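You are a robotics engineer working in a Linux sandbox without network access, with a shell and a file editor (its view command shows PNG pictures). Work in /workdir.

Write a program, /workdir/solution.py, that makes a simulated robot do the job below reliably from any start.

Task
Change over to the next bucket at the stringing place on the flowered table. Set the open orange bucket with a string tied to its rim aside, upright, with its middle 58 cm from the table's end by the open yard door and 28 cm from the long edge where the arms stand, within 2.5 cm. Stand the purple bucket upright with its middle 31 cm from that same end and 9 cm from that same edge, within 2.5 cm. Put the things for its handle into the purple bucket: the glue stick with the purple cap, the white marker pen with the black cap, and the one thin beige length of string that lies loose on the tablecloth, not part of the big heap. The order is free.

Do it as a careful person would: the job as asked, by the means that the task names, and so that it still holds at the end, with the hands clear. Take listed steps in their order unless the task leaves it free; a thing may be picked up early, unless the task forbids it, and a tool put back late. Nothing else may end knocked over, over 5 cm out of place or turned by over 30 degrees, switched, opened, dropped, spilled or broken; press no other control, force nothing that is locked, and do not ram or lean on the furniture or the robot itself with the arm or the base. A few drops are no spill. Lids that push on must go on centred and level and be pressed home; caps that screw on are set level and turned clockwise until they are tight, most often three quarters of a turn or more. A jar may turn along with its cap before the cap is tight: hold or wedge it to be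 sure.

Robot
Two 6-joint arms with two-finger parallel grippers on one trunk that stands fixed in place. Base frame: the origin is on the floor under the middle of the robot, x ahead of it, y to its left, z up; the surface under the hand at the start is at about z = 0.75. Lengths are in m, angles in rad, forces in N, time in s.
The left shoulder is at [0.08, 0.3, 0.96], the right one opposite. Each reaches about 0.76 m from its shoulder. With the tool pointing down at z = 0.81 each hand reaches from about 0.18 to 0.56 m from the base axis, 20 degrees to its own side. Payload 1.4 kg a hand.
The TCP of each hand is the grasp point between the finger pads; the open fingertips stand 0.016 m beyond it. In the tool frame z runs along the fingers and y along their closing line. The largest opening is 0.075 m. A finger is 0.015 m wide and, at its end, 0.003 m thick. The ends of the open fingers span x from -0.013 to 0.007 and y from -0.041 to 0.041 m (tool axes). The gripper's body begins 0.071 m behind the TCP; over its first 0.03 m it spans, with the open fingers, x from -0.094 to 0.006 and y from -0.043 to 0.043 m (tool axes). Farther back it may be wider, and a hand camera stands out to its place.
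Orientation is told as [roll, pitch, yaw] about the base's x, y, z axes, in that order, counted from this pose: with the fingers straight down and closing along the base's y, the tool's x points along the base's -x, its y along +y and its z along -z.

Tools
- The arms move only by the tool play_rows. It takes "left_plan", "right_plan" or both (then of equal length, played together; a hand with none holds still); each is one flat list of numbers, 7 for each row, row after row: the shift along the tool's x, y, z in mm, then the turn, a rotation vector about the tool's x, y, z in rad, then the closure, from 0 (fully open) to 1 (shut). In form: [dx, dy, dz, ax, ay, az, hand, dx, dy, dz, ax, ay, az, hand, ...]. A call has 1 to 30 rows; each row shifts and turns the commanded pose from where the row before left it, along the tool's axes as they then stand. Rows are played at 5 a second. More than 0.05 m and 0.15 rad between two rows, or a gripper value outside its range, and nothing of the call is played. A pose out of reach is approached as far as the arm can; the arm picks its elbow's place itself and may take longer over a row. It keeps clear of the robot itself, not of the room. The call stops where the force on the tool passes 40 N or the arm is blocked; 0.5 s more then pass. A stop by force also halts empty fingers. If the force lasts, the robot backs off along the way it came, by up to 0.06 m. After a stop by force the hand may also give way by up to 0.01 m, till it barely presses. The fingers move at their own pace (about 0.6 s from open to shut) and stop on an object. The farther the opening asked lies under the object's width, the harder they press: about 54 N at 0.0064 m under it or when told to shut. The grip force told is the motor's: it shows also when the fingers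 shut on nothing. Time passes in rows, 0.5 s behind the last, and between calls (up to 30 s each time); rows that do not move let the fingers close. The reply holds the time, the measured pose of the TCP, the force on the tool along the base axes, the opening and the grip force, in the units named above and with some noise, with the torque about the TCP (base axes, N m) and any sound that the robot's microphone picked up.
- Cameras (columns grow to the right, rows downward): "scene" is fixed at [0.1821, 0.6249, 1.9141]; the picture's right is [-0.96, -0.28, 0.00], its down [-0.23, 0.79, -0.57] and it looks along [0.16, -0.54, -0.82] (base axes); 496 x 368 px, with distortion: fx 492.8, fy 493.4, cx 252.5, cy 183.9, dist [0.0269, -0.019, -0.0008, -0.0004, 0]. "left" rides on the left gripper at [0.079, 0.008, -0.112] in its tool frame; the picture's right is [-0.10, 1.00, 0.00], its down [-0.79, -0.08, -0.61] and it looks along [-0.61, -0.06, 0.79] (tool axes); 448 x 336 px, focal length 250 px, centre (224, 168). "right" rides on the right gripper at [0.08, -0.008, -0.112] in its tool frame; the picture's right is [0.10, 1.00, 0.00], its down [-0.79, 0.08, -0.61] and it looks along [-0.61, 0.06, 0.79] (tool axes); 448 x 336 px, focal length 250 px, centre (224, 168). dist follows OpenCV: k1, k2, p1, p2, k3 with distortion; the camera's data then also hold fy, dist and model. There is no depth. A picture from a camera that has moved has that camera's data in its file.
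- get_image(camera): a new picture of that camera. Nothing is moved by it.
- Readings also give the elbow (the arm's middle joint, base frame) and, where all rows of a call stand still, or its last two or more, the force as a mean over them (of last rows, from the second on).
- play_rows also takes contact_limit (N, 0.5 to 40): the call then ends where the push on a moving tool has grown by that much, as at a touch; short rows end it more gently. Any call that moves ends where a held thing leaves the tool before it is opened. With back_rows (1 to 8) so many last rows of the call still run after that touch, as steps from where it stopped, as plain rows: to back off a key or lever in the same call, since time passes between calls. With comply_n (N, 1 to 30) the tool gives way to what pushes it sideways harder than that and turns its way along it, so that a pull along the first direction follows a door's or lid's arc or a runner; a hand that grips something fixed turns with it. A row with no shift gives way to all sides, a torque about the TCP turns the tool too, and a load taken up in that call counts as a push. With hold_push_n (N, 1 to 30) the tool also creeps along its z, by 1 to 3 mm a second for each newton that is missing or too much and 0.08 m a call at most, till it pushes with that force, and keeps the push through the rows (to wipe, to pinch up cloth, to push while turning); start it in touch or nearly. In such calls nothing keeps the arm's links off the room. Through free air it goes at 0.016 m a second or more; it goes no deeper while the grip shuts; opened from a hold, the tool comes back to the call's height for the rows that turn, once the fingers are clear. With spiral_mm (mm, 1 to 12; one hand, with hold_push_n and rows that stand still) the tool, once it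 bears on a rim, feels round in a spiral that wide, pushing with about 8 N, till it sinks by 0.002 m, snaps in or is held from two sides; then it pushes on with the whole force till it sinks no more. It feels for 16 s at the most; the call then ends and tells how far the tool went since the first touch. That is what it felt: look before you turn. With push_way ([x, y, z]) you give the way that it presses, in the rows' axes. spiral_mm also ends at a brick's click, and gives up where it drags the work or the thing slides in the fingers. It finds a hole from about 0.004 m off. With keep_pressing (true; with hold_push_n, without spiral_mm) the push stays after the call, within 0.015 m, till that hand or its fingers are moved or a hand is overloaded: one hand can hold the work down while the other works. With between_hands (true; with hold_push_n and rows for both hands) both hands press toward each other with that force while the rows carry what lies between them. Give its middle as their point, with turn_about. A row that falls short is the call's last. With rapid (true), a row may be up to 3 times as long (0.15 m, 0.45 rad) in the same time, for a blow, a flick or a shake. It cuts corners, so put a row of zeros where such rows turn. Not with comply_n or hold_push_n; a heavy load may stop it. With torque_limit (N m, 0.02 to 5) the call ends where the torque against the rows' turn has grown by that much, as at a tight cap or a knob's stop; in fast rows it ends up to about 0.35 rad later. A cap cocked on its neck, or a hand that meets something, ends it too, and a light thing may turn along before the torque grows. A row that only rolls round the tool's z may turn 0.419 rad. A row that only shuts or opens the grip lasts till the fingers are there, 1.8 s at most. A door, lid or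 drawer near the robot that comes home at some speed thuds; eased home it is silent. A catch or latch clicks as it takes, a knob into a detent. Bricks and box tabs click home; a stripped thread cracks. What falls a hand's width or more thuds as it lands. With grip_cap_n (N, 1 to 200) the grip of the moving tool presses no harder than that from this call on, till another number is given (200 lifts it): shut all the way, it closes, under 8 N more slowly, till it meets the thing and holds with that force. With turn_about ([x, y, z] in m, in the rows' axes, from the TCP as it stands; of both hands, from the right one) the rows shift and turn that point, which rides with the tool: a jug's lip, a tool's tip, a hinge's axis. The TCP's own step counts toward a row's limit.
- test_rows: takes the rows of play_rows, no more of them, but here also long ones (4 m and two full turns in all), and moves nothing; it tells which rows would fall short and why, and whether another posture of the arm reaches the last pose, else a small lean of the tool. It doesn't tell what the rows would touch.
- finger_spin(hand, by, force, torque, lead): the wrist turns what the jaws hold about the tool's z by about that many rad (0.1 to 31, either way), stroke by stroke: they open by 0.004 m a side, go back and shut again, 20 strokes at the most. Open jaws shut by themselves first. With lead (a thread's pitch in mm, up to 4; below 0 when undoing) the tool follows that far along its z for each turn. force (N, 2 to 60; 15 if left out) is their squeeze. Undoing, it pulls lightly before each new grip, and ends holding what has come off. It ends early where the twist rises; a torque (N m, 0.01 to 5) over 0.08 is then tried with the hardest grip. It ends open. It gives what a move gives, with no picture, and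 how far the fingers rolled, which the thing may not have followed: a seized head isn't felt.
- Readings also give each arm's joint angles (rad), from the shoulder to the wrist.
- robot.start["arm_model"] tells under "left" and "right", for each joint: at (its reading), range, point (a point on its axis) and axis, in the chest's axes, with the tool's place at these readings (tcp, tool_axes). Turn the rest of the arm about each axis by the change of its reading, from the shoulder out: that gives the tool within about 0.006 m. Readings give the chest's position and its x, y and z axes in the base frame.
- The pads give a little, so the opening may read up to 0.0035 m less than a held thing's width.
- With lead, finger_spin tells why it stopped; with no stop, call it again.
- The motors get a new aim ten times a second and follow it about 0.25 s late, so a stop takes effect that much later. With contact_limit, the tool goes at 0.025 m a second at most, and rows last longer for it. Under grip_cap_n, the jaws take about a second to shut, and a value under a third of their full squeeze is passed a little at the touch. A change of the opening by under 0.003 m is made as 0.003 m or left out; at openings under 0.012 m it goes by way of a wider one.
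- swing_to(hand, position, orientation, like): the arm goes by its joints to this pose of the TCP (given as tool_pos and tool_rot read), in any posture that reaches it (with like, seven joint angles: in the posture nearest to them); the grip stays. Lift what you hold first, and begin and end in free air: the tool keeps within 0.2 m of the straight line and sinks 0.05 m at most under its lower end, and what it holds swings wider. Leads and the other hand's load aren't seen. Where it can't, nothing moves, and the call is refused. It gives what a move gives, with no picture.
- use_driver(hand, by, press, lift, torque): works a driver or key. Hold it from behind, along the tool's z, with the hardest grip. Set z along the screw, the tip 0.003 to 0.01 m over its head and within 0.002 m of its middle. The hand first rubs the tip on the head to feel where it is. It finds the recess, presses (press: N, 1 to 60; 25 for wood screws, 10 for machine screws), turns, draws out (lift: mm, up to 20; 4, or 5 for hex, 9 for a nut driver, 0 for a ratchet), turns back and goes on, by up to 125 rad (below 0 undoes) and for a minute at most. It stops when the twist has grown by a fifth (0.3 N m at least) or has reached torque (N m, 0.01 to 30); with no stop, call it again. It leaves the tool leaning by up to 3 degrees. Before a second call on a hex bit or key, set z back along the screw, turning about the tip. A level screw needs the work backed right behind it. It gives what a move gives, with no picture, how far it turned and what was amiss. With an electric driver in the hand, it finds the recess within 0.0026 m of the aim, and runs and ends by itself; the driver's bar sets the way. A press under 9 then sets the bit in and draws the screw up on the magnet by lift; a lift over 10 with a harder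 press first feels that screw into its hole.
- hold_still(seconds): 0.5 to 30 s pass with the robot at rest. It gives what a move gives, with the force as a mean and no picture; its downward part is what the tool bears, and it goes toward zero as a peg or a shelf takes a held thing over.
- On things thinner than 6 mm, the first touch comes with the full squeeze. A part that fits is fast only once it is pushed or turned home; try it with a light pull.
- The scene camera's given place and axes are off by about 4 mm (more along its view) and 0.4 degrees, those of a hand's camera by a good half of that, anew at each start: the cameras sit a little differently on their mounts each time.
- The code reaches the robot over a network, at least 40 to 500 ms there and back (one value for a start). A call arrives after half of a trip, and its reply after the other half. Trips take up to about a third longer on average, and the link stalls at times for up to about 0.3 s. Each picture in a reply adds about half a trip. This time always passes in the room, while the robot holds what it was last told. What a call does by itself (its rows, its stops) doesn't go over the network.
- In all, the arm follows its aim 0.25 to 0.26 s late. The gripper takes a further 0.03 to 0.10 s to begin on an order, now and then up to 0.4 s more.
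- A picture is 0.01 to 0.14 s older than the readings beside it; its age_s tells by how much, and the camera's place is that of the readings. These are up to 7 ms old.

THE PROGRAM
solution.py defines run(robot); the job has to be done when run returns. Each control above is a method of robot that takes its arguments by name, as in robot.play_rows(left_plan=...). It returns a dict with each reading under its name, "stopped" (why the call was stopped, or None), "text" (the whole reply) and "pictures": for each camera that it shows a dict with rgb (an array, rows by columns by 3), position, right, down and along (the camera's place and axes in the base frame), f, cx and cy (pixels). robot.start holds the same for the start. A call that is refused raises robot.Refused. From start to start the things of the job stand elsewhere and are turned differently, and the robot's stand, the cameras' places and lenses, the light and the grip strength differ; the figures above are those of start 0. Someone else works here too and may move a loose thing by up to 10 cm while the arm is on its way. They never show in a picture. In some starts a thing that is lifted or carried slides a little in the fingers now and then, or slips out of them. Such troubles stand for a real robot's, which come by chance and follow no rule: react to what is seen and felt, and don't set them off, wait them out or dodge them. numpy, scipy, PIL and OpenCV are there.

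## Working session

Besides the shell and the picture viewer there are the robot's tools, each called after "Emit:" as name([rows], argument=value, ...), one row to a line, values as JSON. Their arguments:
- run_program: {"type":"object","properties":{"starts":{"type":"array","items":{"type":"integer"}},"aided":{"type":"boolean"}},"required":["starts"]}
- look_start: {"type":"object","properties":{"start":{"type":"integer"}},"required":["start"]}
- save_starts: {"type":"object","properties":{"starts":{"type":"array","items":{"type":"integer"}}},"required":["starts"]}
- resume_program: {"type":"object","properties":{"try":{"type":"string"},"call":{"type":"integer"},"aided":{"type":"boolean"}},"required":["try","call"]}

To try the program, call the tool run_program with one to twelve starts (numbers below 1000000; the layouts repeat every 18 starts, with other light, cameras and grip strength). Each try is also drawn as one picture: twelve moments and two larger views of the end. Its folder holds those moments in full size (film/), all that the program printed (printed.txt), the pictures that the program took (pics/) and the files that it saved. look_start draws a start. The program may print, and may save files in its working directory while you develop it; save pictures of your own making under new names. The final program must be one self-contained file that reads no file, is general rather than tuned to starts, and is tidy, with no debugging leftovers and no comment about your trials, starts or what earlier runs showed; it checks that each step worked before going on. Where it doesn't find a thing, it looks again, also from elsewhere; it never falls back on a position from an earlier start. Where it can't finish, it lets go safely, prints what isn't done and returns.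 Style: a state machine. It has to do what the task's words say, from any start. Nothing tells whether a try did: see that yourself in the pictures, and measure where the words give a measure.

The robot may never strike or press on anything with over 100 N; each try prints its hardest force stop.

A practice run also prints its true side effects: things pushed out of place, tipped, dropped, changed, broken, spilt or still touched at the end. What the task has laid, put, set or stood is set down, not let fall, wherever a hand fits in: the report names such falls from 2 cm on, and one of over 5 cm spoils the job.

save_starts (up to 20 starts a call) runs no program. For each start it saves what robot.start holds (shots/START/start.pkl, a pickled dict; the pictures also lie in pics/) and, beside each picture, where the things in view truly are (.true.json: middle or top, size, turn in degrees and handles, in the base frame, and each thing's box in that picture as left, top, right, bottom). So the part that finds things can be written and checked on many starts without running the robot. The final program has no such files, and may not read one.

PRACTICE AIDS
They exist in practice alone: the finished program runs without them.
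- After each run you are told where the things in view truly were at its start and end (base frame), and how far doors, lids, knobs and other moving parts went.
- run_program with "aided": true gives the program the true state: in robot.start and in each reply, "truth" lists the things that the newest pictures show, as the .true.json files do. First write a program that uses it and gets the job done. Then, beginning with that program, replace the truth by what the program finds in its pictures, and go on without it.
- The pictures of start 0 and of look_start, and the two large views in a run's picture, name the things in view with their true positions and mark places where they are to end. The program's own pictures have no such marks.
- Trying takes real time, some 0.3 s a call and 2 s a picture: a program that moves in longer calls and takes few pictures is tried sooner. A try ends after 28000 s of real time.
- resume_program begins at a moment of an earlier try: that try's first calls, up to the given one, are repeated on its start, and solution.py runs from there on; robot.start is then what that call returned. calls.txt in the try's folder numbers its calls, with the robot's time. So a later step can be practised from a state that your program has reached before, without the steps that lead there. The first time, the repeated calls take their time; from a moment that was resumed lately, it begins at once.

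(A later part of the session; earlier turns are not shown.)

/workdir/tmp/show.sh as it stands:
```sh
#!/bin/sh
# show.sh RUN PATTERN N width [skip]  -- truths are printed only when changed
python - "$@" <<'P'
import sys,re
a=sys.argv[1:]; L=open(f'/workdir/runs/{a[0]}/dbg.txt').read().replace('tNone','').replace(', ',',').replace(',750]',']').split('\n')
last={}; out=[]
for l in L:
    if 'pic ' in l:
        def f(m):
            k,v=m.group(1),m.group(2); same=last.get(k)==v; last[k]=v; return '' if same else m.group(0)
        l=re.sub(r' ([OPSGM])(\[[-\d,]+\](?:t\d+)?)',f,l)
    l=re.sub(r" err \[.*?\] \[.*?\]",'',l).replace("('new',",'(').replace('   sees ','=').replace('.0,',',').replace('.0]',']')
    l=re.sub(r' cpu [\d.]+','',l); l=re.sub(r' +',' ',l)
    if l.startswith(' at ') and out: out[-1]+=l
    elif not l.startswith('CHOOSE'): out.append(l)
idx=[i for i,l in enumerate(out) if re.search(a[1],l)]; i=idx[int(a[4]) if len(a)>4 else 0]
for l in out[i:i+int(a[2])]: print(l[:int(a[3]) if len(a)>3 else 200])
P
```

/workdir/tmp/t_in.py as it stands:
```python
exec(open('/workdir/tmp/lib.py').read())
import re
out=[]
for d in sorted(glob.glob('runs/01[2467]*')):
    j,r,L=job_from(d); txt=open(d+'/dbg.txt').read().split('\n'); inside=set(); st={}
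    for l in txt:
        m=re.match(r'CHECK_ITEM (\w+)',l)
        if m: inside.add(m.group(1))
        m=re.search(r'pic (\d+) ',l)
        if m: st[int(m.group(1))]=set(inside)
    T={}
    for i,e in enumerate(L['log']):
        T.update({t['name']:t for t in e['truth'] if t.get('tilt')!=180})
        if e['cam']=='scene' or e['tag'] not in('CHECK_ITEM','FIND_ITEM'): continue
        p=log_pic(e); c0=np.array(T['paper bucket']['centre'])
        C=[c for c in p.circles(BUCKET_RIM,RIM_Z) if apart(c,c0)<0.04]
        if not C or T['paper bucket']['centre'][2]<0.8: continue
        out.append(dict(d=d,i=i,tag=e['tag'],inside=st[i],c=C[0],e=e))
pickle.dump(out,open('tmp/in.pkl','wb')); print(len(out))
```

```bash
cd /workdir; for s in 39 41 43; do sh tmp/show.sh 019_start$s 'CHECK_ITEM' 4 170; done; grep -n -B7 -A6 "stop: " runs/019_start37/dbg.txt | cut -c1-230 | head -50; sed -i "s#runs/01\[2467\]\*#runs/01[246789]*#" tmp/t_in.py; python tmp/t_in.py
```

```text
CHECK_ITEM loose string t 249.8
 pic 16 left at [256,117,952] [-135.3,-14.6,-0.7] NOREG
=p| pic 17 left at [281,111,983] [74.2,-4.5,0.6] ([0,1,0],0.1)
=p| pic 18 left at [268,134,960] [-59.7,-4.8,-0.4] NOREG
CHECK_ITEM loose string t 194.1
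 pic 14 left S[332,72,759] at [320,74,953] [-149.6,-14.5,-0.4] ([-1,0,0],0.2)
=p| pic 15 left at [351,68,959] [74.1,-4.5,-0] NOREG
=p| pic 16 left at [349,91,958] [-134.7,-4.7,0.1] ([0,-1,0],0.1)
CHECK_ITEM loose string t 211.0
 pic 15 left S[305,34,759] at [306,21,949] [-149.6,-14.6,-0.6] ([0,1,-2],0.1)
=p| pic 16 left at [332,16,958] [59.7,-4.7,0] NOREG
=p| pic 17 left at [337,39,954] [-148.9,-4.5,-0.6] ([0,0,0],0.0)
51-  pic 10 left O[541,-216,826]t0 P[292,131,825]t0 G[263,-231,798]t0 M[270,-130,759]t0 S[287,321,751]tNone
52-   at [279, 305, 865] [126.1, -19.5, 0.4] err [-9, 0, -2] [0.3, 1.4, -2.1] ('new', [-1, -1, -1], 0.3)
53-   sees |    O[530,-215,750] P[283,137,750] S[272,307,750] M[260,-127,759] G[249,-227,798] cpu 2.4
54-   plan 2.19 left ([281, 304, 766], [125.8, -20.0, 0.0])
55-GRIP_ITEM loose string t 171.4
56-   feel 3 at [281, 304, 769] 23/2.1 12/3.6 7/2.0 3/2.8 3/12.7
57-   press 11.4 -> 11.4 friction 2.8 [282, 305, 769]
58:  stop: stopped in row 1 (left hand): the force on the tool passed its limit at 40 N (the readings are from after the stop) None
59-  pic 11 left O[541,-216,826]t0 P[292,131,825]t0 G[263,-231,798]t0 M[270,-130,759]t0 S[283,319,751]tNone
60-   at [279, 302, 866] [126.2, -20.0, 1.2] err [-9, -1, -2] [0.2, 1.5, -2.1] ('new', [0, -1, 0], 0.2)
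61-   sees |   gap 0.0
62-  !! GRIP_ITEM: the loose string still lies on the table
63-RECOVER loose string t 184.2
64-   feel 3 at [303, 325, 769] 59/1.8 49/1.7 37/1.4 25/3.3 14/2.7 7/2.4 4/1.8 3/6.9
--
100-   at [295, -131, 864] [-1.8, -15.0, -0.2] err [-13, 9, -4] [1.8, -4.2, -3.1] ('new', [0, 0, -1], 0.1)
101-   sees |    O[531,-212,750] P[283,137,750] S- M[257,-127,759] G[249,-227,798] cpu 2.8
102-   plan 2.08 right ([291, -128, 766], [-1.3, -15.0, 0.0])
103-GRIP_ITEM marker pen t 299.4
104-   feel 4 at [291, -127, 770] 23/1.0 14/1.6 8/1.8 4/2.5 4/3.6
105-   gap 0.0192
106-CARRY_ITEM marker pen t 311.1
107:  stop: stopped in row 5 (right hand): the held thing left the tool None
108-   plan 1.38 right ([303, 146, 1006], [15.0, 30.7, 6.4]) ([303, 146, 832], [17.9, 25.0, 0.0])
109-   gap 0.0
110-  !! CARRY_ITEM: the right arm was stopped: stopped in row 5 (right hand): the held thing left the tool; the commanded pose is now the measured one
111-RECOVER marker pen t 314.6
112-  pic 20 scene O[541,-216,826]t0 P[292,131,825]t0 G[263,-231,798]t0 M[304,-97,758]t145 S[305,110,759]tNone
113-   sees po|    O[531,-212,750] P[285,135,750] S- M- G[249,-227,798] cpu 1.3
213
```

```bash
cd /workdir && wc -l dev/*.py solution.py && cat dev/build.sh && ls runs | tail -30
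```

```text
    42 dev/base0.py
    16 dev/exp1.py
    42 dev/exp2.py
    32 dev/exp3.py
     2 dev/exp4.py
    13 dev/exp5.py
    83 dev/hooks.py
   303 dev/p1_base.py
   303 dev/p2_pictures.py
   512 dev/p3_things.py
   426 dev/p4_arm.py
   459 dev/p5_job.py
  2086 solution.py
  4319 total
#!/bin/sh
cd /workdir/dev; cat p1_base.py p2_pictures.py p3_things.py p4_arm.py p5_job.py > /workdir/solution.py
[ "$1" = final ] || cat hooks.py $2 >> /workdir/solution.py
python -c "compile(open('/workdir/solution.py').read(),'s','exec')"
014_start22
014_start23
014_start24
014_start26
014_start27
014_start28
014_start29
014_start31
014_start33
014_start34
014_start35
015_start35
016_start35
017_start21
017_start23
017_start28
017_start34
018_start2
018_start21
018_start34
019_start36
019_start37
019_start38
019_start39
019_start40
019_start41
019_start42
019_start43
019_start44
019_start45
```

```bash
cd /workdir && cat dev/p5_job.py
```

```text
# ----------------------------------------------------------------------------- state machine

class State(Enum):
    SURVEY = auto()
    CHOOSE = auto()
    REACH_BUCKET = auto()
    GRIP_BUCKET = auto()
    CARRY_BUCKET = auto()
    SET_BUCKET_DOWN = auto()
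    FIND_ITEM = auto()
    REACH_ITEM = auto()
    GRIP_ITEM = auto()
    CARRY_ITEM = auto()
    STOW_ITEM = auto()
    CHECK_ITEM = auto()
    RECOVER = auto()
    INSPECT = auto()
    FINISH = auto()
    DONE = auto()


class Job:
    """Each state is the method of its name; it checks its own work and returns the next state."""

    MAX_ATTEMPTS = 8
    MAX_STEPS = 260
    WELL_PLACED = 0.011
    HOVER = 0.06

    # Side, x, y and yaw in degrees of the first looks along the table; the later ones are spares.
    SURVEY_VIEWS = (('right', 0.38, -0.33, 65), ('right', 0.39, -0.13, -70),
                    ('left', 0.37, 0.21, 85), ('left', 0.43, 0.22, 25),
                    ('left', 0.4, 0.2, -75), ('right', 0.42, -0.1, 30),
                    ('left', 0.44, 0.3, 60), ('left', 0.34, 0.15, 60), ('left', 0.4, 0.42, 90))

    def __init__(self, robot):
        self.link = Link(robot)
        self.arms = [Arm(self.link, side) for side in ('left', 'right')]
        self.room = Room()
        self.arm = None
        self.thing = None
        self.plan = NO_PLAN
        self.holding = False
        self.cleared = Counter()
        self.set_down = {}
        self.pickup = self.lost = None
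        self.released = NO_SPHERES
        self.may_carry_on = False
        self.grip_cost = 0.0

    def run(self):
        state, steps = State.SURVEY, 0
        while state is not State.DONE:
            steps += 1
            if steps > self.MAX_STEPS and state is State.CHOOSE:
                state = State.FINISH
            try:
                state = getattr(self, state.name.lower())()
            except Setback as setback:
                print(f'{state.name}: {setback}')
                failed_again = state is State.RECOVER or steps > self.MAX_STEPS
                state = State.FINISH if failed_again else State.RECOVER

    # Moving about and looking.

    def use(self, arm):
        """Lets one arm work, with the other one out of its way."""
        if self.arm not in (None, arm):
            self.arm.travel(self.arm.rest, self.room.obstacles())
        self.arm = arm

    def look(self):
        picture = self.arm.look(self.room.cloth)
        return picture, self.room.find_buckets(picture)

    def views_of(self, target, count, height=RIM_Z + 0.035):
        """Pictures of the target from different sides, each with the buckets that it shows."""
        eyes = []
        for _ in range(count):
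            arms = [self.arm] if self.holding else self.arms
            plan = plan_view(arms, self.room, target, eyes, height)
            if not plan.arm:
                return
            self.use(plan.arm)
            self.arm.travel(plan.poses, self.room.obstacles())
            if not self.holding:
                self.arm.set_gap(FULL_GAP)
            picture, buckets = self.look()
            eyes.append(picture.eye)
            yield picture, buckets

    def overview(self):
        self.use(None)
        picture = self.link.picture('scene')
        return picture, self.room.find_buckets(picture)

    def search(self, near):
        """Pictures of where a thing was, then of the whole table, nearest parts first."""
        if near is not None:
            yield from self.views_of(near, 2)
        yield self.overview()
        spots = [self.room.table.point(place)
                 for place in zip(*combinations((0.07, 0.22, 0.38), np.arange(0.1, 0.95, 0.16)))]
        origin = self.room.table.point(PURPLE_PLACE) if near is None else near
        for spot in sorted(spots, key=lambda spot: apart(spot, origin)):
            yield from self.views_of(spot, 1, TABLE_Z + STACK_HEIGHT + 0.035)

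    def find_bucket(self, bucket):
        near = None if bucket.centre is None else at_height(bucket.centre, RIM_Z - 0.05)
        bucket.missing = True
        if not any(bucket in buckets for _, buckets in self.search(near)):
            bucket.attempts = self.MAX_ATTEMPTS
            raise Setback(f'the {bucket.name} is not seen standing on the table')

    def begin(self, thing):
        self.thing = thing
        thing.attempts += 1
        return State.REACH_BUCKET if isinstance(thing, Bucket) else State.FIND_ITEM

    def may_try(self, thing):
        return thing.attempts < self.MAX_ATTEMPTS

    # What to do next.

    def survey(self):
        room = self.room
        for arm in self.arms:
            lifted = arm.raised(arm.pose, place_of(arm.rest)[2])
            arm.follow([lifted], 0.03)
            arm.travel(arm.rest, [])
        room.study(self.link.picture('scene'))
        pictures = []
        for number, (side, x, y, yaw) in enumerate(self.SURVEY_VIEWS):
            if number >= 4 and room.table.corner is not None and all(
                    bucket.centre is not None for bucket in room.buckets):
                break
            self.use(next(arm for arm in self.arms if arm.side == side))
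            view = make_pose((x, y, TABLE_Z + 0.245), attitude(np.radians(yaw)))
            self.arm.travel(self.arm.raised(view, 0.0), room.obstacles())
            picture = self.arm.look(room.cloth)
            if self.arm.calibration.done:
                room.study(picture)
                pictures.append(picture)
        if room.table.corner is None:
            return State.FINISH
        room.heap.fit(room.table)
        for bucket in room.buckets:
            if bucket.centre is None:
                self.find_bucket(bucket)
        for item in room.items:
            any(item.find(picture, room) for picture in pictures)
        return State.CHOOSE

    def choose(self):
        """First both buckets are moved, then the items fetched, then the buckets set exactly."""
        room = self.room
        if room.table.corner is None or any(bucket.centre is None for bucket in room.buckets):
            return State.FINISH
        astray = [bucket for bucket in room.buckets
                  if room.miss(bucket) > self.WELL_PLACED and self.may_try(bucket)]
        for bucket in astray:
            if bucket not in self.set_down or apart(bucket.centre, self.set_down[bucket]) > 0.03:
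                return self.begin(bucket)
        for item in room.items:
            if item not in room.stowed and self.may_try(item):
                return self.begin(item)
        if astray:
            return self.begin(min(astray, key=lambda bucket: bucket.attempts))
        return State.INSPECT

    def grip_among(self, item, *things):
        """The best grip at the item if only these of the things that can be moved were there."""
        room = self.room
        obstacles = room.obstacles(*room.items, *room.buckets) + list(things)
        return plan_grip(self.arms, room, item, obstacles)

    def space_to_leave(self, bucket):
        """Spheres round what the bucket would hinder: grips at items, the purple bucket's way."""
        room, spheres = self.room, [NO_SPHERES]
        at_place = bucket.moved_to(room.table.point(bucket.place))
        for item in filter(self.may_try, room.loose_items()):
            free = self.grip_among(item)
            if self.grip_among(item, bucket, at_place).cost > free.cost + 1.2:
                poses = column_above(free.poses, (0.0, 0.04, 0.08))
                spheres.append(free.arm.spheres(poses, item.gap).reshape(-1, 4))
        if bucket is room.orange and room.purple not in self.set_down:
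            way = np.linspace(room.purple.centre, room.table.point(PURPLE_PLACE), 8)
            spheres.append(spheres_at(at_height(way, RIM_Z), BUCKET_RIM - 0.015))
        return np.concatenate(spheres)

    # Moving a bucket.

    def reach_bucket(self):
        room, bucket = self.room, self.thing
        keep_free, steady = self.space_to_leave(bucket), False
        for looks in range(5):
            way = plan_way(room, bucket, keep_free)
            self.plan = NO_PLAN if way is None else plan_carry(self.arms, room, bucket, way)
            if not self.plan.arm or apart(way[0], way[-1]) < 0.005:
                self.set_down[bucket] = bucket.centre
                raise Setback(f'there is no clear way for the {bucket.name}')
            hover = shifted(self.plan.poses[0], self.HOVER * UP)
            if looks and self.is_at(hover):
                return State.GRIP_BUCKET
            self.use(self.plan.arm)
            self.arm.travel(hover, room.obstacles())
            self.arm.set_gap(bucket.gap)
            expected = bucket.centre
            seen = bucket in self.look()[1]
            if steady and apart(bucket.centre, expected) < 0.008:
                return State.GRIP_BUCKET
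            if not seen:
                self.find_bucket(bucket)
            steady = apart(bucket.centre, expected) < 0.02
        raise Setback(f'the {bucket.name} does not stay in its place')

    def is_at(self, pose):
        miss = difference(self.plan.arm.pose, pose)
        return self.arm is self.plan.arm and norm(miss[:3]) < 0.03 and norm(miss[3:]) < 0.3

    def grip_bucket(self):
        arm, grip = self.arm, self.plan.poses[0]
        arm.follow([shifted(grip, 0.045 * UP)])
        arm.settle(shifted(grip, 0.042 * UP), 0.004)
        if arm.feel_down(place_of(grip)[2], 0.003) > 0.012:
            raise Setback(f'the fingers met something above the {self.thing.name}')
        arm.settle(grip, 0.003)
        self.close_on_thing(grip)
        return State.CARRY_BUCKET

    def close_on_thing(self, grip):
        self.arm.set_gap(0.0)
        self.holding, self.pickup, self.may_carry_on = True, grip, False
        self.check_hold()

    def has_hold(self):
        """The opening tells whether a bucket or a stick is between the fingers."""
        return self.holding and self.arm.gap >= self.thing.least_gap

    def check_hold(self):
        if not self.has_hold():
            raise Setback(f'the {self.thing.name} is not between the fingers')

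    def carry_bucket(self):
        arm, bucket = self.arm, self.thing
        poses = shifted(self.plan.poses, bucket.LIFT * UP)
        grip_to_centre = carried(np.linalg.inv(arm.pose), bucket.centre[None])
        try:
            arm.follow(poses[:1], 0.012)
            arm.settle(poses[0], 0.008)
            self.check_hold()
            arm.follow(poses[1:], 0.02)
            self.check_hold()
        finally:
            bucket.centre = at_height(carried(arm.pose, grip_to_centre)[0], TABLE_Z)
        return State.SET_BUCKET_DOWN

    def set_bucket_down(self):
        arm, bucket, end = self.arm, self.thing, self.plan.poses[-1]
        arm.follow([shifted(end, 0.018 * UP)], 0.01)
        arm.settle(shifted(end, 0.018 * UP), 0.003)
        arm.feel_down(place_of(end)[2], 0.008)
        self.let_go(bucket.gap)
        arm.follow([shifted(end, self.HOVER * UP)], 0.015)
        if bucket not in self.look()[1]:
            self.find_bucket(bucket)
        self.set_down[bucket] = bucket.centre
        return State.CHOOSE

    def let_go(self, gap):
        if self.holding and isinstance(self.thing, Item):
            self.thing.let_go_at = at_height(place_of(self.arm.pose), TABLE_Z)
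        self.arm.set_gap(gap)
        self.holding, self.arm.load = False, NO_SPHERES

    # Fetching an item.

    def find_item(self):
        room, item = self.room, self.thing
        near = item.let_go_at if item.centre is None else item.centre
        may_be_inside = (item.centre is None and near is not None
                         and apart(near, room.purple.centre) < 0.17)
        item.centre = None
        for picture, buckets in self.search(near):
            if item.find(picture, room):
                if norm(item.centre - picture.eye) < 0.42 or any(
                        item.find(closer, room) for closer, _ in self.views_of(item.centre, 1)):
                    return State.REACH_ITEM
                item.centre = None
            if (may_be_inside and not picture.is_overview and room.purple in buckets
                    and room.find_in_bucket(item, picture)):
                return State.CHOOSE
        item.attempts += self.MAX_ATTEMPTS // 2
        raise Setback(f'the {item.name} is not seen on the table')

    def hindrance(self, item):
        """A bucket or another item that had better be taken out of the way of the item's grip."""
        free = self.grip_among(item)
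        for other in filter(self.may_try, (*self.room.buckets, *self.room.loose_items())):
            if other not in (item, self.room.string) and self.cleared[item, other] < 2:
                if self.grip_among(item, other).cost > free.cost + 2.0:
                    self.cleared[item, other] += 1
                    return other
        return None

    def reach_item(self):
        room, item = self.room, self.thing
        for looks in range(4):
            self.plan = plan_grip(self.arms, room, item, room.obstacles(item), 4.0 if looks else 0.5)
            hover = self.plan.arm and shifted(self.plan.poses, self.HOVER * UP)
            if looks and self.plan.arm and self.is_at(hover):
                return State.GRIP_ITEM
            other = self.hindrance(item)
            if other is not None:
                return self.begin(other)
            if not self.plan.arm:
                raise Setback(f'there is no room to grip the {item.name}')
            self.use(self.plan.arm)
            self.arm.travel(shifted(hover, 0.0 if item.upright else 0.04 * UP), room.obstacles())
            self.arm.set_gap(item.gap)
            picture, _ = self.look()
            if not item.find(picture, room, partly=True):
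                item.failed_grips.append(self.plan.poses)
                raise Setback(f'the {item.name} is not where it was seen')
            if not item.upright:
                self.arm.follow([hover])
        raise Setback(f'the {item.name} does not stay in its place')

    def grip_item(self):
        arm, item, grip = self.arm, self.thing, self.plan.poses
        near = shifted(grip, (0.04 if item.upright else 0.025) * UP)
        arm.follow([near], 0.015)
        arm.settle(near)
        if arm.feel_down(place_of(grip)[2], 0.002 if item.upright else 0.018) > 0.012:
            raise Setback(f'the fingers met something above the {item.name}')
        if item.upright:
            arm.settle(grip)
        elif item is self.room.string:
            arm.set_gap(0.014)
            arm.press(8.0)
        self.close_on_thing(grip)
        arm.load = item.load(make_pose(at_height(place_of(arm.pose), place_of(grip)[2]),
                                       axes_of(arm.pose)))
        lift = max(0.045, TABLE_Z - lowest(carried(grip, arm.load)))
        arm.follow([shifted(grip, 0.045 * UP), arm.raised(grip, place_of(grip)[2] + lift)], 0.012)
        self.check_hold()
        if item is self.room.string and item.stayed_behind(self.look()[0], self.room, place_of(grip)):
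            raise Setback(f'the {item.name} still lies on the table')
        item.centre, self.may_carry_on, self.grip_cost = None, True, min(self.plan.cost, 11)
        return State.CARRY_ITEM

    def carry_item(self):
        arm, item, room = self.arm, self.thing, self.room
        confirmed = False
        for _ in range(4):
            self.plan = plan_release(arm, item, room)
            if self.plan.cost > max(8, self.grip_cost + 2) + 3 * len(item.failed_grips):
                self.may_carry_on = False
                raise Setback(f'the {item.name} can not be set into the bucket as it is held')
            arm.travel(self.plan.poses[0], room.obstacles(), 0.025)
            self.check_hold()
            if confirmed:
                return State.STOW_ITEM
            expected = room.purple.centre
            if not (room.purple in self.look()[1]
                    or room.purple in room.find_buckets(self.link.picture('scene'))
                    or any(room.purple in seen for _, seen in self.views_of(expected, 2))):
                self.may_carry_on, self.lost = False, room.purple
                raise Setback('the purple bucket is not where it was seen')
            confirmed = apart(room.purple.centre, expected) < 0.02
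        raise Setback('the purple bucket does not stay in its place')

    def stow_item(self):
        arm, item = self.arm, self.thing
        above, inside, release = self.plan.poses
        arm.settle(above, 0.005)
        arm.follow([inside], 0.012)
        arm.settle(inside, 0.003)
        arm.follow([shifted(release, 0.025 * UP)], 0.01)
        arm.settle(shifted(release, 0.025 * UP), 0.003)
        solid = isinstance(item, Stick)
        height = arm.feel_down(place_of(release)[2], 0.015 if solid else 0.003)
        if height > 0.02:
            raise Setback(f'the {item.name} met something above the floor of the bucket')
        if solid and height > -0.015:
            arm.press(2.5)
        self.check_hold()
        self.released = carried(arm.pose, arm.load) if solid else NO_SPHERES
        self.let_go(arm.gap + 0.014)
        arm.follow([inside, shifted(inside, 0.05 * UP)], 0.012)
        return State.CHECK_ITEM

    def check_item(self):
        room, item = self.room, self.thing
        for picture, buckets in self.views_of(at_height(room.purple.centre, FLOOR_Z), 3):
            if room.purple in buckets and room.find_in_bucket(item, picture, self.released):
                return State.CHOOSE
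        raise Setback(f'the {item.name} is not seen in the bucket')

    # After a setback, and at the end.

    def put_down(self):
        """Sets down what the hand still holds: a bucket where it is, an item near where it was."""
        arm, thing = self.arm, self.thing
        if self.has_hold():
            if not isinstance(thing, Bucket):
                spot = plan_put_back(arm, self.room, thing, self.pickup)
                arm.travel(shifted(spot, self.HOVER * UP), self.room.obstacles(thing), 0.025)
            arm.feel_down(place_of(self.pickup)[2], 0.006)
        self.let_go(max(arm.gap + 0.014, 0.03))

    def recover(self):
        arm, thing = self.arm, self.thing
        if arm is None:
            return State.CHOOSE
        if self.has_hold() and self.may_carry_on:
            self.may_carry_on = False
            return State.CARRY_ITEM
        if self.holding and not isinstance(thing, Bucket):
            thing.failed_grips.append(self.pickup)
        self.put_down()
        arm.follow([arm.raised(arm.pose, min(place_of(arm.pose)[2] + 0.08, RIM_Z + 0.06))], 0.015)
        self.overview()
        lost, self.lost = self.lost or thing, None
        if isinstance(lost, Bucket) and self.may_try(lost):
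            self.find_bucket(lost)
        return State.CHOOSE

    def inspect(self):
        """A last look at both buckets, with the hands clear."""
        room = self.room
        _, seen = self.overview()
        for bucket in room.buckets:
            if bucket not in seen and self.may_try(bucket):
                self.find_bucket(bucket)
        if any(room.miss(bucket) > 1.5 * self.WELL_PLACED and self.may_try(bucket)
               for bucket in room.buckets):
            return State.CHOOSE
        return State.FINISH

    def finish(self):
        room = self.room
        try:
            if self.holding:
                self.put_down()
            self.use(None)
        except Setback as setback:
            print(f'The arm stays where it is: {setback}')
        undone = [f'the {item.name} is not in the purple bucket'
                  for item in room.items if item not in room.stowed]
        undone += [f'the {bucket.name} is not at its place' for bucket in room.buckets
                   if room.table.corner is None or bucket.centre is None
                   or room.miss(bucket) > PLACE_TOLERANCE]
        print('Not done: ' + '; '.join(undone) + '.' if undone else 'The job is done.')
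        return State.DONE


def run(robot):
    Job(robot).run()
```

```bash
cd /workdir && cat dev/p3_things.py
```

```text
# ------------------------------------------------------------------------------------ things

def grid_graph(costs):
    """Links neighbouring cells of finite cost; returns the graph and its cells."""
    cells = np.argwhere(np.isfinite(costs))
    numbers = np.full(np.add(costs.shape, 4), -1)
    numbers[tuple((cells + 2).T)] = np.arange(len(cells))
    own = costs[tuple(cells.T)]
    starts, ends, weights = [], [], []
    for step in ((0, 1), (1, 0), (1, 1), (1, -1), (1, 2), (1, -2), (2, 1), (2, -1)):
        other = numbers[tuple((cells + 2 + step).T)]
        linked = np.flatnonzero(other >= 0)
        starts.append(linked)
        ends.append(other[linked])
        weights.append(np.hypot(*step) * (own[linked] + own[other[linked]]) / 2)
    links = (np.concatenate(weights), (np.concatenate(starts), np.concatenate(ends)))
    return sparse.csr_matrix(links, shape=(len(cells),) * 2), cells


def traced(previous, last):
    """The nodes of a shortest path, from its source to the given one."""
    path = [last]
    while previous[path[-1]] >= 0:
        path.append(previous[path[-1]])
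    return path[::-1]


def resampled(points, spacing):
    lengths = np.r_[0.0, np.cumsum(norm(np.diff(points, axis=0)))]
    stations = np.linspace(0.0, lengths[-1], int(lengths[-1] / spacing + 1.5) + 1)
    return np.column_stack([np.interp(stations, lengths, column) for column in points.T])


def fall_cost(falls):
    return 100 * falls + 2 * ramp(falls, 0.012, 0.022) + 10 * ramp(falls, 0.035, 0.05)


class Table:
    """The table's corner between the arms' long edge and the end by the yard door, on their left."""

    def __init__(self):
        self.edges = np.zeros((2,) + WORK_AREA.shape, np.float32)
        self.corner = None
        self.yaw = 0.0

    def add(self, picture, hidden):
        """Collects edges. Only a camera over the table tells: others also see the cloth hang."""
        seen = np.float32(picture.top_view(picture.steep(0.4) & ~hidden, WORK_AREA) > 0.99)
        cloth = picture.top_view(picture.clothness(), WORK_AREA)
        for axis, inward in enumerate((1, -1)):
            def mean(image, first, last):
                weights = np.zeros(51)
                weights[25 + inward * np.arange(first, last + 1)] = 1 / (last - first + 1)
                return ndimage.correlate1d(image, weights, axis, mode='constant')

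            step = np.maximum(mean(cloth, 1, 3) - mean(cloth, -3, -1), 0.0)
            over = inward * (picture.eye - WORK_AREA.all_points())[..., axis] > 0.015
            self.edges[axis] += (step * ramp(mean(cloth, -25, -3), 0.2, 0.04)
                                 * (mean(seen, -20, 4) > 0.99) * over)
        self.fit()

    def fit(self):
        marks = [(WORK_AREA.points(np.argwhere(edge > 0.1)), edge[edge > 0.1]) for edge in self.edges]

        def line(axis, yaw):
            """Offset of the best line at this yaw, and the length of edge that supports it."""
            points, weights = marks[axis]
            offsets = points @ heading(yaw + axis * np.pi / 2)
            votes, bins = np.histogram(offsets, 1200, (-1.2, 1.2), weights=weights)
            votes = ndimage.gaussian_filter1d(votes, 1.0)
            near = np.abs(offsets - bins[votes.argmax()] - 0.001) < 0.007
            offset = (offsets * weights)[near].sum() / max(weights[near].sum(), 1e-9)
            return offset, votes.max() * WORK_AREA.pitch

        yaw = max(degrees(-8, 8, 0.2), key=lambda yaw: line(0, yaw)[1] + line(1, yaw)[1])
        (long_edge, long_support), (end, end_support) = line(0, yaw), line(1, yaw)
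        if long_support > 0.08 and end_support > 0.05:
            self.yaw = yaw
            self.corner = long_edge * heading(yaw) + end * heading(yaw + np.pi / 2) + TABLE_Z * UP

    def point(self, place):
        return self.corner + place[0] * heading(self.yaw) - place[1] * heading(self.yaw + np.pi / 2)

    def places(self, points):
        offsets = points - self.corner
        return np.stack([offsets @ heading(self.yaw), -offsets @ heading(self.yaw + np.pi / 2)], -1)

    def inset(self, points):
        """How far the points lie inside the two edges."""
        return self.places(points).min(-1)

    def bears(self, points):
        """Whether the points lie on the part of the table that the arms can reach."""
        return (self.inset(points) > 0.002) & (points[..., 0] < REACH)


class Heap(Lump):
    """The big heap of string: what looks broadly beige from every side."""

    def __init__(self):
        super().__init__(NO_SPHERES)
        self.views = np.zeros(WORK_AREA.shape)
        self.beige = np.zeros(WORK_AREA.shape)

    def distance(self, points):
        """It is soft, so its fringe may be brushed."""
        return super().distance(points) + 0.012

    def add(self, picture, hidden):
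        seen = picture.top_view(picture.steep(0.4) & ~hidden, WORK_AREA) > 0.99
        self.views += seen
        self.beige += seen & (picture.top_view(picture.beigeness(), WORK_AREA) > 0.5)

    def fit(self, table):
        area = (self.beige > 0.7 * self.views) & (table.inset(WORK_AREA.all_points()) > 0.0)
        area = cv2.morphologyEx(np.uint8(area), cv2.MORPH_CLOSE, np.ones((5, 5)))
        depth = np.minimum(ndimage.distance_transform_edt(area) * WORK_AREA.pitch, 0.055)
        balls = []
        while depth.max() > 0.007 and len(balls) < 50:
            cell = np.unravel_index(depth.argmax(), depth.shape)
            balls.append((*WORK_AREA.points(cell), depth[cell]))
            reach = max(depth[cell], 0.015) / WORK_AREA.pitch
            cv2.circle(depth, (int(cell[1]), int(cell[0])), int(reach), 0.0, -1)
        self.balls = np.reshape(balls, (-1, 4))


class Bucket(Cone):
    """An open bucket; it is held by its wall, just under the rim."""

    gap, least_gap = 0.044, 0.0008
    LEAN = np.radians(11)
    LIFT = 0.04

    def __init__(self, name, colour, place):
        super().__init__(None, BUCKET_FOOT, BUCKET_RIM, BUCKET_HEIGHT, hollow=True)
        self.name, self.colour, self.place = name, colour, place
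        self.missing = True
        self.attempts = 0

    def grips(self, centres, inward, side, pitch):
        """Poses that hold the wall where inward is the angle from it towards the centre."""
        z = RIM_Z - 0.013
        axes = (attitude(inward - side * np.pi / 2, 0.0, side * self.LEAN)
                @ turn(np.multiply.outer(-pitch, (0.0, 1.0, 0.0))))
        pads = at_height(centres - (self.radius_at(z) - 0.002) * heading(inward), z)
        return make_pose(pads + PAD_OFFSET * axes[..., 0], axes)


class Item(Lump):
    """A thing that goes into the purple bucket; centre is None while it isn't seen on the table."""

    def __init__(self):
        super().__init__(None)
        self.centre = self.let_go_at = None
        self.attempts = 0
        self.failed_grips = []


class Stick(Item):
    """A round stick with a coloured cap and a white body; axis points towards the cap."""

    def __init__(self):
        super().__init__()
        neck = self.length / 2 - self.cap_length
        self.parts = ((neck, self.length / 2), (neck - self.body_length, neck))
        self.axis = None
        self.release_costs = {}

    @property
    def upright(self):
        return self.axis[2] > 0.9

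    def spheres(self):
        reach = self.length / 2 - 0.6 * self.radius
        return spheres_at(self.centre + np.outer(np.linspace(-reach, reach, 7), self.axis),
                          self.radius)

    def match(self, picture, maps, usable, centre, axis):
        """For the cap and the body: how much their colour stands out there, and how much shows."""
        side = unit(np.cross(axis, (0.6, 0.0, 0.8)))
        angles = degrees(0, 330, 30)[:, None]
        ring = np.cos(angles) * side + np.sin(angles) * np.cross(axis, side)

        def outline(part, extra):
            ends = np.outer((part[0] - extra, part[1] + extra), axis)[:, None]
            return picture.outline((centre + ends + (self.radius + extra) * ring).reshape(-1, 3))

        shapes = [outline(part, 0.0) for part in self.parts]
        front = int((picture.eye - centre) @ axis < 0)
        contrasts, shares = [], []
        for index, (part, colour, (mask, area)) in enumerate(zip(self.parts, maps, shapes)):
            shown = mask & usable
            shares.append(cv2.countNonZero(shown) / max(area, 1.0))
            inside = shown if index == front else shown & ~shapes[front][0]
            around = outline(part, 0.005)[0] & usable & ~inside
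            contrasts.append(cv2.mean(colour, inside)[0] - cv2.mean(colour, around)[0])
        return np.array(contrasts), np.minimum(shares, 1.0)

    def refine(self, score, centre, axis):
        """Shifts and turns a guess as long as that raises its score."""
        best = score(centre, axis)
        for step in (0.006, 0.003, 0.0015, 0.0007):
            for _ in range(6):
                trials = [(centre + step * way, axis) for way in heading(degrees(0, 300, 60))]
                if axis[2] < 0.9:
                    trials += [(centre, turn(way * step * 12 * UP) @ axis) for way in (-1, 1)]
                scores = [score(*trial) for trial in trials]
                if max(scores) <= best:
                    break
                best, (centre, axis) = max(scores), trials[np.argmax(scores)]
        return centre, axis

    def guesses(self, picture, caps, table):
        """For each spot of the cap's colour on the table, the ways the stick may stand or lie."""
        cap = np.mean(self.parts[0])
        postures = [(self.radius, heading(degrees(0, 350, 10)))]
        if self.stands:
            postures.append((self.length / 2 + cap, [UP]))
        for height, axes in postures:
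            spots = smooth(picture.top_view(caps, WORK_AREA, TABLE_Z + height), 3.0)
            spots *= table.inset(WORK_AREA.all_points()) > -0.01
            for _ in range(4):
                cell = np.unravel_index(spots.argmax(), spots.shape)
                if spots[cell] < 0.3:
                    break
                yield [(WORK_AREA.points(cell, TABLE_Z + height) - cap * axis, axis) for axis in axes]
                cv2.circle(spots, (int(cell[1]), int(cell[0])), 18, 0.0, -1)

    def find(self, picture, room, partly=False):
        """Looks for the stick on the table; with partly, a part of it will do where it was."""
        usable = np.uint8(picture.steep(0.35) & ~picture.covered_by(room.cones()))
        maps = np.float32(self.colour(picture)), np.float32(picture.whiteness())

        def score(centre, axis):
            contrasts, shares = self.match(picture, maps, usable, centre, axis)
            return (contrasts * ramp(shares, 0.0, 0.3)) @ self.weights + 0.06 * axis[2]

        starts = [max(group, key=lambda guess: score(*guess))
                  for group in self.guesses(picture, maps[0] * usable, room.table)]
        starts = sorted(starts, key=lambda guess: -score(*guess))[:3]
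        if partly:
            starts.append((self.centre, self.axis))
        fits = [self.refine(score, *start) for start in starts]
        for centre, axis in sorted(fits, key=lambda fit: -score(*fit)):
            contrasts, shares = self.match(picture, maps, usable, centre, axis)
            as_before = partly and apart(centre, self.centre) < 0.02 and axis @ self.axis > 0.9
            shown = shares > (0.3 if as_before else 0.55)
            if ((shown.any() if as_before else shown.all()) and room.table.bears(centre)
                    and (contrasts > self.least_contrasts)[shown].all()):
                self.centre, self.axis = centre, axis
                return True
        return False

    def grips(self):
        """Poses that hold the stick, each with how awkward it is."""
        if self.upright:
            yaw, pitch = combinations(degrees(0, 345, 15), degrees(-15, 45, 15))
            positions = self.centre + (self.length / 2 - 0.014) * UP - 0.003 * heading(yaw)
            return make_pose(positions, attitude(yaw, pitch)), np.abs(pitch - 0.2)
        yaw, offset, pitch = combinations(bearing(self.axis) + np.array([0.0, np.pi]),
                                          np.linspace(-1, 1, 7) * (self.length / 2 - 0.017),
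                                          degrees(-25, 35, 10))
        positions = at_height(self.centre + offset[:, None] * heading(yaw), TABLE_Z + TIP_LENGTH)
        return make_pose(positions, attitude(yaw, pitch)), 0.3 * np.abs(pitch)

    def load(self, grip):
        """The held stick in the tool frame."""
        return carried(np.linalg.inv(grip), self.spheres())

    def releases(self, load, centre, yaws):
        """Poses that put the held stick into a bucket, each with a cost for how far it would sink.

        It is stood up near the wall, which leaves room for the next thing, or leant on the wall.
        """
        yaw, pitch, ahead, drop = combinations(yaws, degrees(-15, 45, 5),
                                               np.linspace(-0.042, 0.042, 15),
                                               (0.0, 0.006, 0.012, 0.02, 0.03, 0.045))
        axes = attitude(yaw, pitch)
        half = axes @ (load[-1, :3] - load[0, :3]) / 2
        half *= np.where(half[:, 2:] < 0, -1, 1)
        offset, height = ahead[:, None] * heading(yaw), half[:, 2] + self.radius
        positions = at_height(centre + offset, FLOOR_Z + height + drop) - axes @ load[:, :3].mean(0)
        to_wall = BUCKET_FOOT + 0.003 - ((offset - half) * unit(at_height(half, 0.0))).sum(-1)
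        leaning = self.radius + np.sqrt(np.maximum(norm(half)**2 - to_wall**2 / 4, 0.0))
        standing = self.stands & (unit(half)[:, 2] > np.cos(0.06))
        sinking = np.where(standing, 0.0, np.maximum(height - np.maximum(leaning, 0.02), 0.0))
        costs = np.where(drop > 0, 4 + fall_cost(drop + sinking), 0.6 * fall_cost(sinking))
        costs += standing * 2 * ramp(np.abs(ahead), 0.042, 0.0)
        return make_pose(positions, axes), costs


class Glue(Stick):
    """The glue stick; its printed body shows poorly, so it is told mainly by its cap."""

    name, stands = 'glue stick', True
    length, radius, cap_length, body_length = 0.097, 0.0122, 0.042, 0.055
    gap, least_gap = 0.05, 0.015
    least_contrasts, weights = (0.55, -1.0), (1.0, 0.25)
    colour = staticmethod(Picture.purpleness)

    def pixels(self, picture, opening):
        """The pixels of the cap within a bucket's opening, if they make a fair piece of it."""
        area = (picture.purpleness() > 0.6) & opening
        area = cv2.morphologyEx(np.uint8(area), cv2.MORPH_OPEN, np.ones((5, 5)))
        return np.argwhere(area) if area.sum() > 100 else ()


class Marker(Stick):
    """The marker pen."""

    name, stands = 'marker pen', False
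    length, radius, cap_length, body_length = 0.135, 0.009, 0.049, 0.079
    gap, least_gap = 0.037, 0.011
    least_contrasts, weights = (0.38, 0.45), (1.0, 1.0)
    colour = staticmethod(Picture.blackness)

    def pixels(self, picture, opening):
        """The pixels of the cap's edge within a bucket's opening, if there are enough of them."""
        area = picture.black_beside_white() & ndimage.binary_erosion(opening, np.ones((11, 11)))
        return np.argwhere(area) if area.sum() > 30 else ()


class String(Item):
    """The loose string, as points a centimetre apart."""

    name, upright = 'loose string', False
    gap, least_gap = 0.032, -np.inf
    SPACING = 0.01

    def __init__(self):
        super().__init__()
        self.points = None

    def spheres(self):
        return spheres_at(self.points, 0.002)

    def lines(self, picture, room):
        """The beige lines on the table, apart from the heap and what hangs from the orange rim."""
        hanging = Cone(room.orange.centre, BUCKET_RIM + 0.01, BUCKET_RIM + 0.01, BUCKET_HEIGHT)
        usable = picture.steep(0.5) & ~picture.covered_by(room.cones() + [hanging])
        threads = picture.top_view(cv2.dilate(np.uint8(picture.threads() & usable), np.ones((2, 2))),
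                                   WORK_AREA, TABLE_Z + 0.001) > 0.3
        found = WORK_AREA.all_points()[threads]
        threads[threads] = room.table.bears(found) & (room.heap.distance(found) > 0.04)
        labels = ndimage.label(cv2.dilate(np.uint8(threads), np.ones((4, 4))), np.ones((3, 3)))[0]
        lines = [self.middle_line(labels == label, threads)
                 for label in np.flatnonzero(np.bincount(labels.ravel()) > 80)[1:]]
        return [line for line in lines if room.table.inset(line).max() > 0.012]

    def lies_along(self, points, picture, room):
        return any((cdist(points, line).min(1) < 0.008).sum() >= 4
                   for line in self.lines(picture, room))

    def stayed_behind(self, picture, room, hand):
        """Whether it lies as before where it is too far from the hand to be hanging."""
        return self.lies_along(self.points[apart(self.points, hand) > 0.045], picture, room)

    def find(self, picture, room, partly=False):
        """Looks for the string on the table; with partly, a part of it will do where it was.

        It may lie in a tangle once it has been handled, so later attempts take shorter lines.
        """
        if partly and self.lies_along(self.points, picture, room):
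            return True
        line = max(self.lines(picture, room), key=len, default=())
        if len(line) < np.clip(21 - 5 * self.attempts, 7, 16):
            return False
        self.points, self.centre = line, line[len(line) // 2]
        return True

    def middle_line(self, area, threads):
        """The longest way through the area, keeping to the threads."""
        graph, cells = grid_graph(np.where(area, 2.0 - smooth(threads, 1.0), np.inf))
        first = dijkstra(graph, False, 0).argmax()
        lengths, previous = dijkstra(graph, False, first, return_predecessors=True)
        path = cells[traced(previous, lengths.argmax())]
        path = ndimage.uniform_filter1d(path.astype(float), 5, axis=0, mode='nearest')
        return resampled(WORK_AREA.points(path), self.SPACING)

    def pixels(self, picture, opening):
        """The pixels of thread within a bucket's opening, if they make a fair length of it."""
        area = picture.threads() & opening
        return np.argwhere(area) if area.sum() > 60 else ()

    def grips(self):
        """Poses that pinch the string: best at its middle, across it and with the fingertips flat."""
        count = len(self.points)
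        index, twist, flip, pitch = combinations(np.arange(2, count - 2), degrees(-40, 40, 20),
                                                 (0.0, np.pi), degrees(-20, 20, 10))
        yaw = bearing(self.points[index + 2] - self.points[index - 2]) + twist + flip
        poses = make_pose(at_height(self.points[index], TABLE_Z + TIP_LENGTH), attitude(yaw, pitch))
        return poses, (0.25 * np.abs(index - (count - 1) / 2) + 2 * twist**2 + np.abs(pitch + 0.1)
                       + 3 * (pitch > 0.05))

    def load(self, grip):
        """The space that the string takes as it hangs from the fingers, in the tool frame."""
        index = apart(self.points, place_of(grip)).argmin()
        leg = STRING_LENGTH - self.SPACING * min(index, len(self.points) - 1 - index)
        depths = TIP_LENGTH + np.linspace(0.02, leg - 0.02, 5)
        return spheres_at(np.outer(depths, (0.0, 0.0, 1.0)), 0.02)

    def releases(self, load, centre, yaws):
        """Poses that lay the string into a bucket, each with a cost for how far it would fall."""
        yaw, pitch, ahead, height = combinations(yaws, degrees(-10, 30, 10),
                                                 np.linspace(-0.05, 0.02, 8),
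                                                 np.linspace(0.04, 0.13, 10))
        positions = at_height(centre + ahead[:, None] * heading(yaw), FLOOR_Z + height)
        return make_pose(positions, attitude(yaw, pitch)), fall_cost((height - 0.04) / 2)


class Room:
    """What is known of the table and the things on it.

    stowed holds, for each item in the purple bucket, its spheres from the bucket's centre.
    """

    def __init__(self):
        self.cloth, self.table, self.heap = ClothMap(), Table(), Heap()
        self.orange = Bucket('orange bucket', Picture.orangeness, ORANGE_PLACE)
        self.purple = Bucket('purple bucket', Picture.purpleness, PURPLE_PLACE)
        self.string, self.marker, self.glue = String(), Marker(), Glue()
        self.buckets = (self.orange, self.purple)
        self.items = (self.string, self.marker, self.glue)
        self.stacks = []
        self.stowed = {}

    def cones(self):
        return [bucket for bucket in self.buckets if bucket.centre is not None] + self.stacks

    def obstacles(self, *but):
        sticks = [item for item in self.loose_items() if item is not self.string]
        return [thing for thing in self.cones() + sticks + [self.heap] if thing not in but]

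    def loose_items(self):
        """The items that are known to be on the table."""
        return [item for item in self.items if item.centre is not None and item not in self.stowed]

    def miss(self, bucket):
        return apart(bucket.centre, self.table.point(bucket.place))

    def contents(self, centre, *items):
        """What is in the purple bucket of these items, if it stands at this centre."""
        return [Lump(self.stowed[item] + (*centre, 0.0)) for item in items if item in self.stowed]

    def find_in_bucket(self, item, picture, released=NO_SPHERES):
        """Notes the item as stowed if it shows in the purple bucket; released tells its place."""
        centre = self.purple.centre
        ring = centre + (BUCKET_RIM - 0.008) * heading(degrees(0, 350, 10))
        opening = (picture.outline(at_height(ring, RIM_Z))[0] > 0) & picture.valid
        pixels = item.pixels(picture, opening)
        if len(pixels):
            seen = picture.hit(picture.rays(pixels[::len(pixels) // 30, ::-1]), FLOOR_Z)
            sunk = spheres_at(at_height(released, FLOOR_Z + 0.02), released[:, 3])
            spheres = np.r_[released, sunk] if len(released) else spheres_at(seen, 0.002)
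            self.stowed[item] = spheres - (*centre, 0.0)
        return len(pixels) > 0

    def name_bucket(self, picture, centre):
        """Which bucket has its rim here, by its colour or else by its place, and how doubtfully."""
        sight = unit(at_height(centre, RIM_Z) - picture.eye)
        if self.table.corner is not None and self.table.inset(centre) < 0.02 or any(
                apart(picture.hit(sight, TABLE_Z + stack.height), stack.centre) < 0.04
                for stack in self.stacks):
            return None, np.inf
        shares = [bucket.moved_to(centre).wall_share(picture, bucket.colour(picture))
                  for bucket in self.buckets]
        distances = [0.12 if bucket.centre is None else apart(bucket.centre, centre)
                     for bucket in self.buckets]
        nearest = self.buckets[np.argmin(distances)]
        if min(distances) < 0.03:
            return nearest, 0
        if max(shares) > 0.1 + 2 * min(shares):
            bucket, distance = self.buckets[np.argmax(shares)], distances[np.argmax(shares)]
            if bucket.centre is None:
                plausible = bucket is self.purple and max(shares) > 0.3
            else:
                plausible = distance < 0.13
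            if plausible or picture.is_overview or (bucket.missing and sight[2] < -0.75):
                return bucket, 1
        elif min(distances) < 0.115 or (nearest.missing and sight[2] < -0.9):
            return nearest, 2
        return None, np.inf

    def find_buckets(self, picture):
        """Notes the open buckets that the picture shows, and tells which."""
        self.find_stacks(picture)
        named = [(*self.name_bucket(picture, centre), centre)
                 for centre in picture.circles(BUCKET_RIM, RIM_Z)]
        seen = []
        for bucket, _, centre in sorted(named, key=lambda entry: entry[1]):
            if bucket is not None and bucket not in seen:
                bucket.centre, bucket.missing = centre, False
                seen.append(bucket)
        return seen

    def find_stacks(self, picture):
        """Notes the stacks of upturned buckets: white on top, then a green band, then orange."""
        for centre in picture.circles(BUCKET_FOOT, TABLE_Z + STACK_HEIGHT):
            stack = Cone(centre, BUCKET_RIM + 0.005, BUCKET_FOOT, STACK_HEIGHT)
            if (all(apart(centre, known.centre) > 0.12 for known in self.stacks)
                    and stack.wall_share(picture, picture.greenness(), 0.166, 0.182) > 0.05
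                    and stack.wall_share(picture, picture.orangeness()) > 0.05):
                self.stacks.append(stack)

    def study(self, picture):
        """Takes in all that stands on the table, its cloth and its edges."""
        self.find_buckets(picture)
        hidden = picture.covered_by(self.cones())
        for layer in (self.cloth, self.table, self.heap):
            layer.add(picture, hidden)
```

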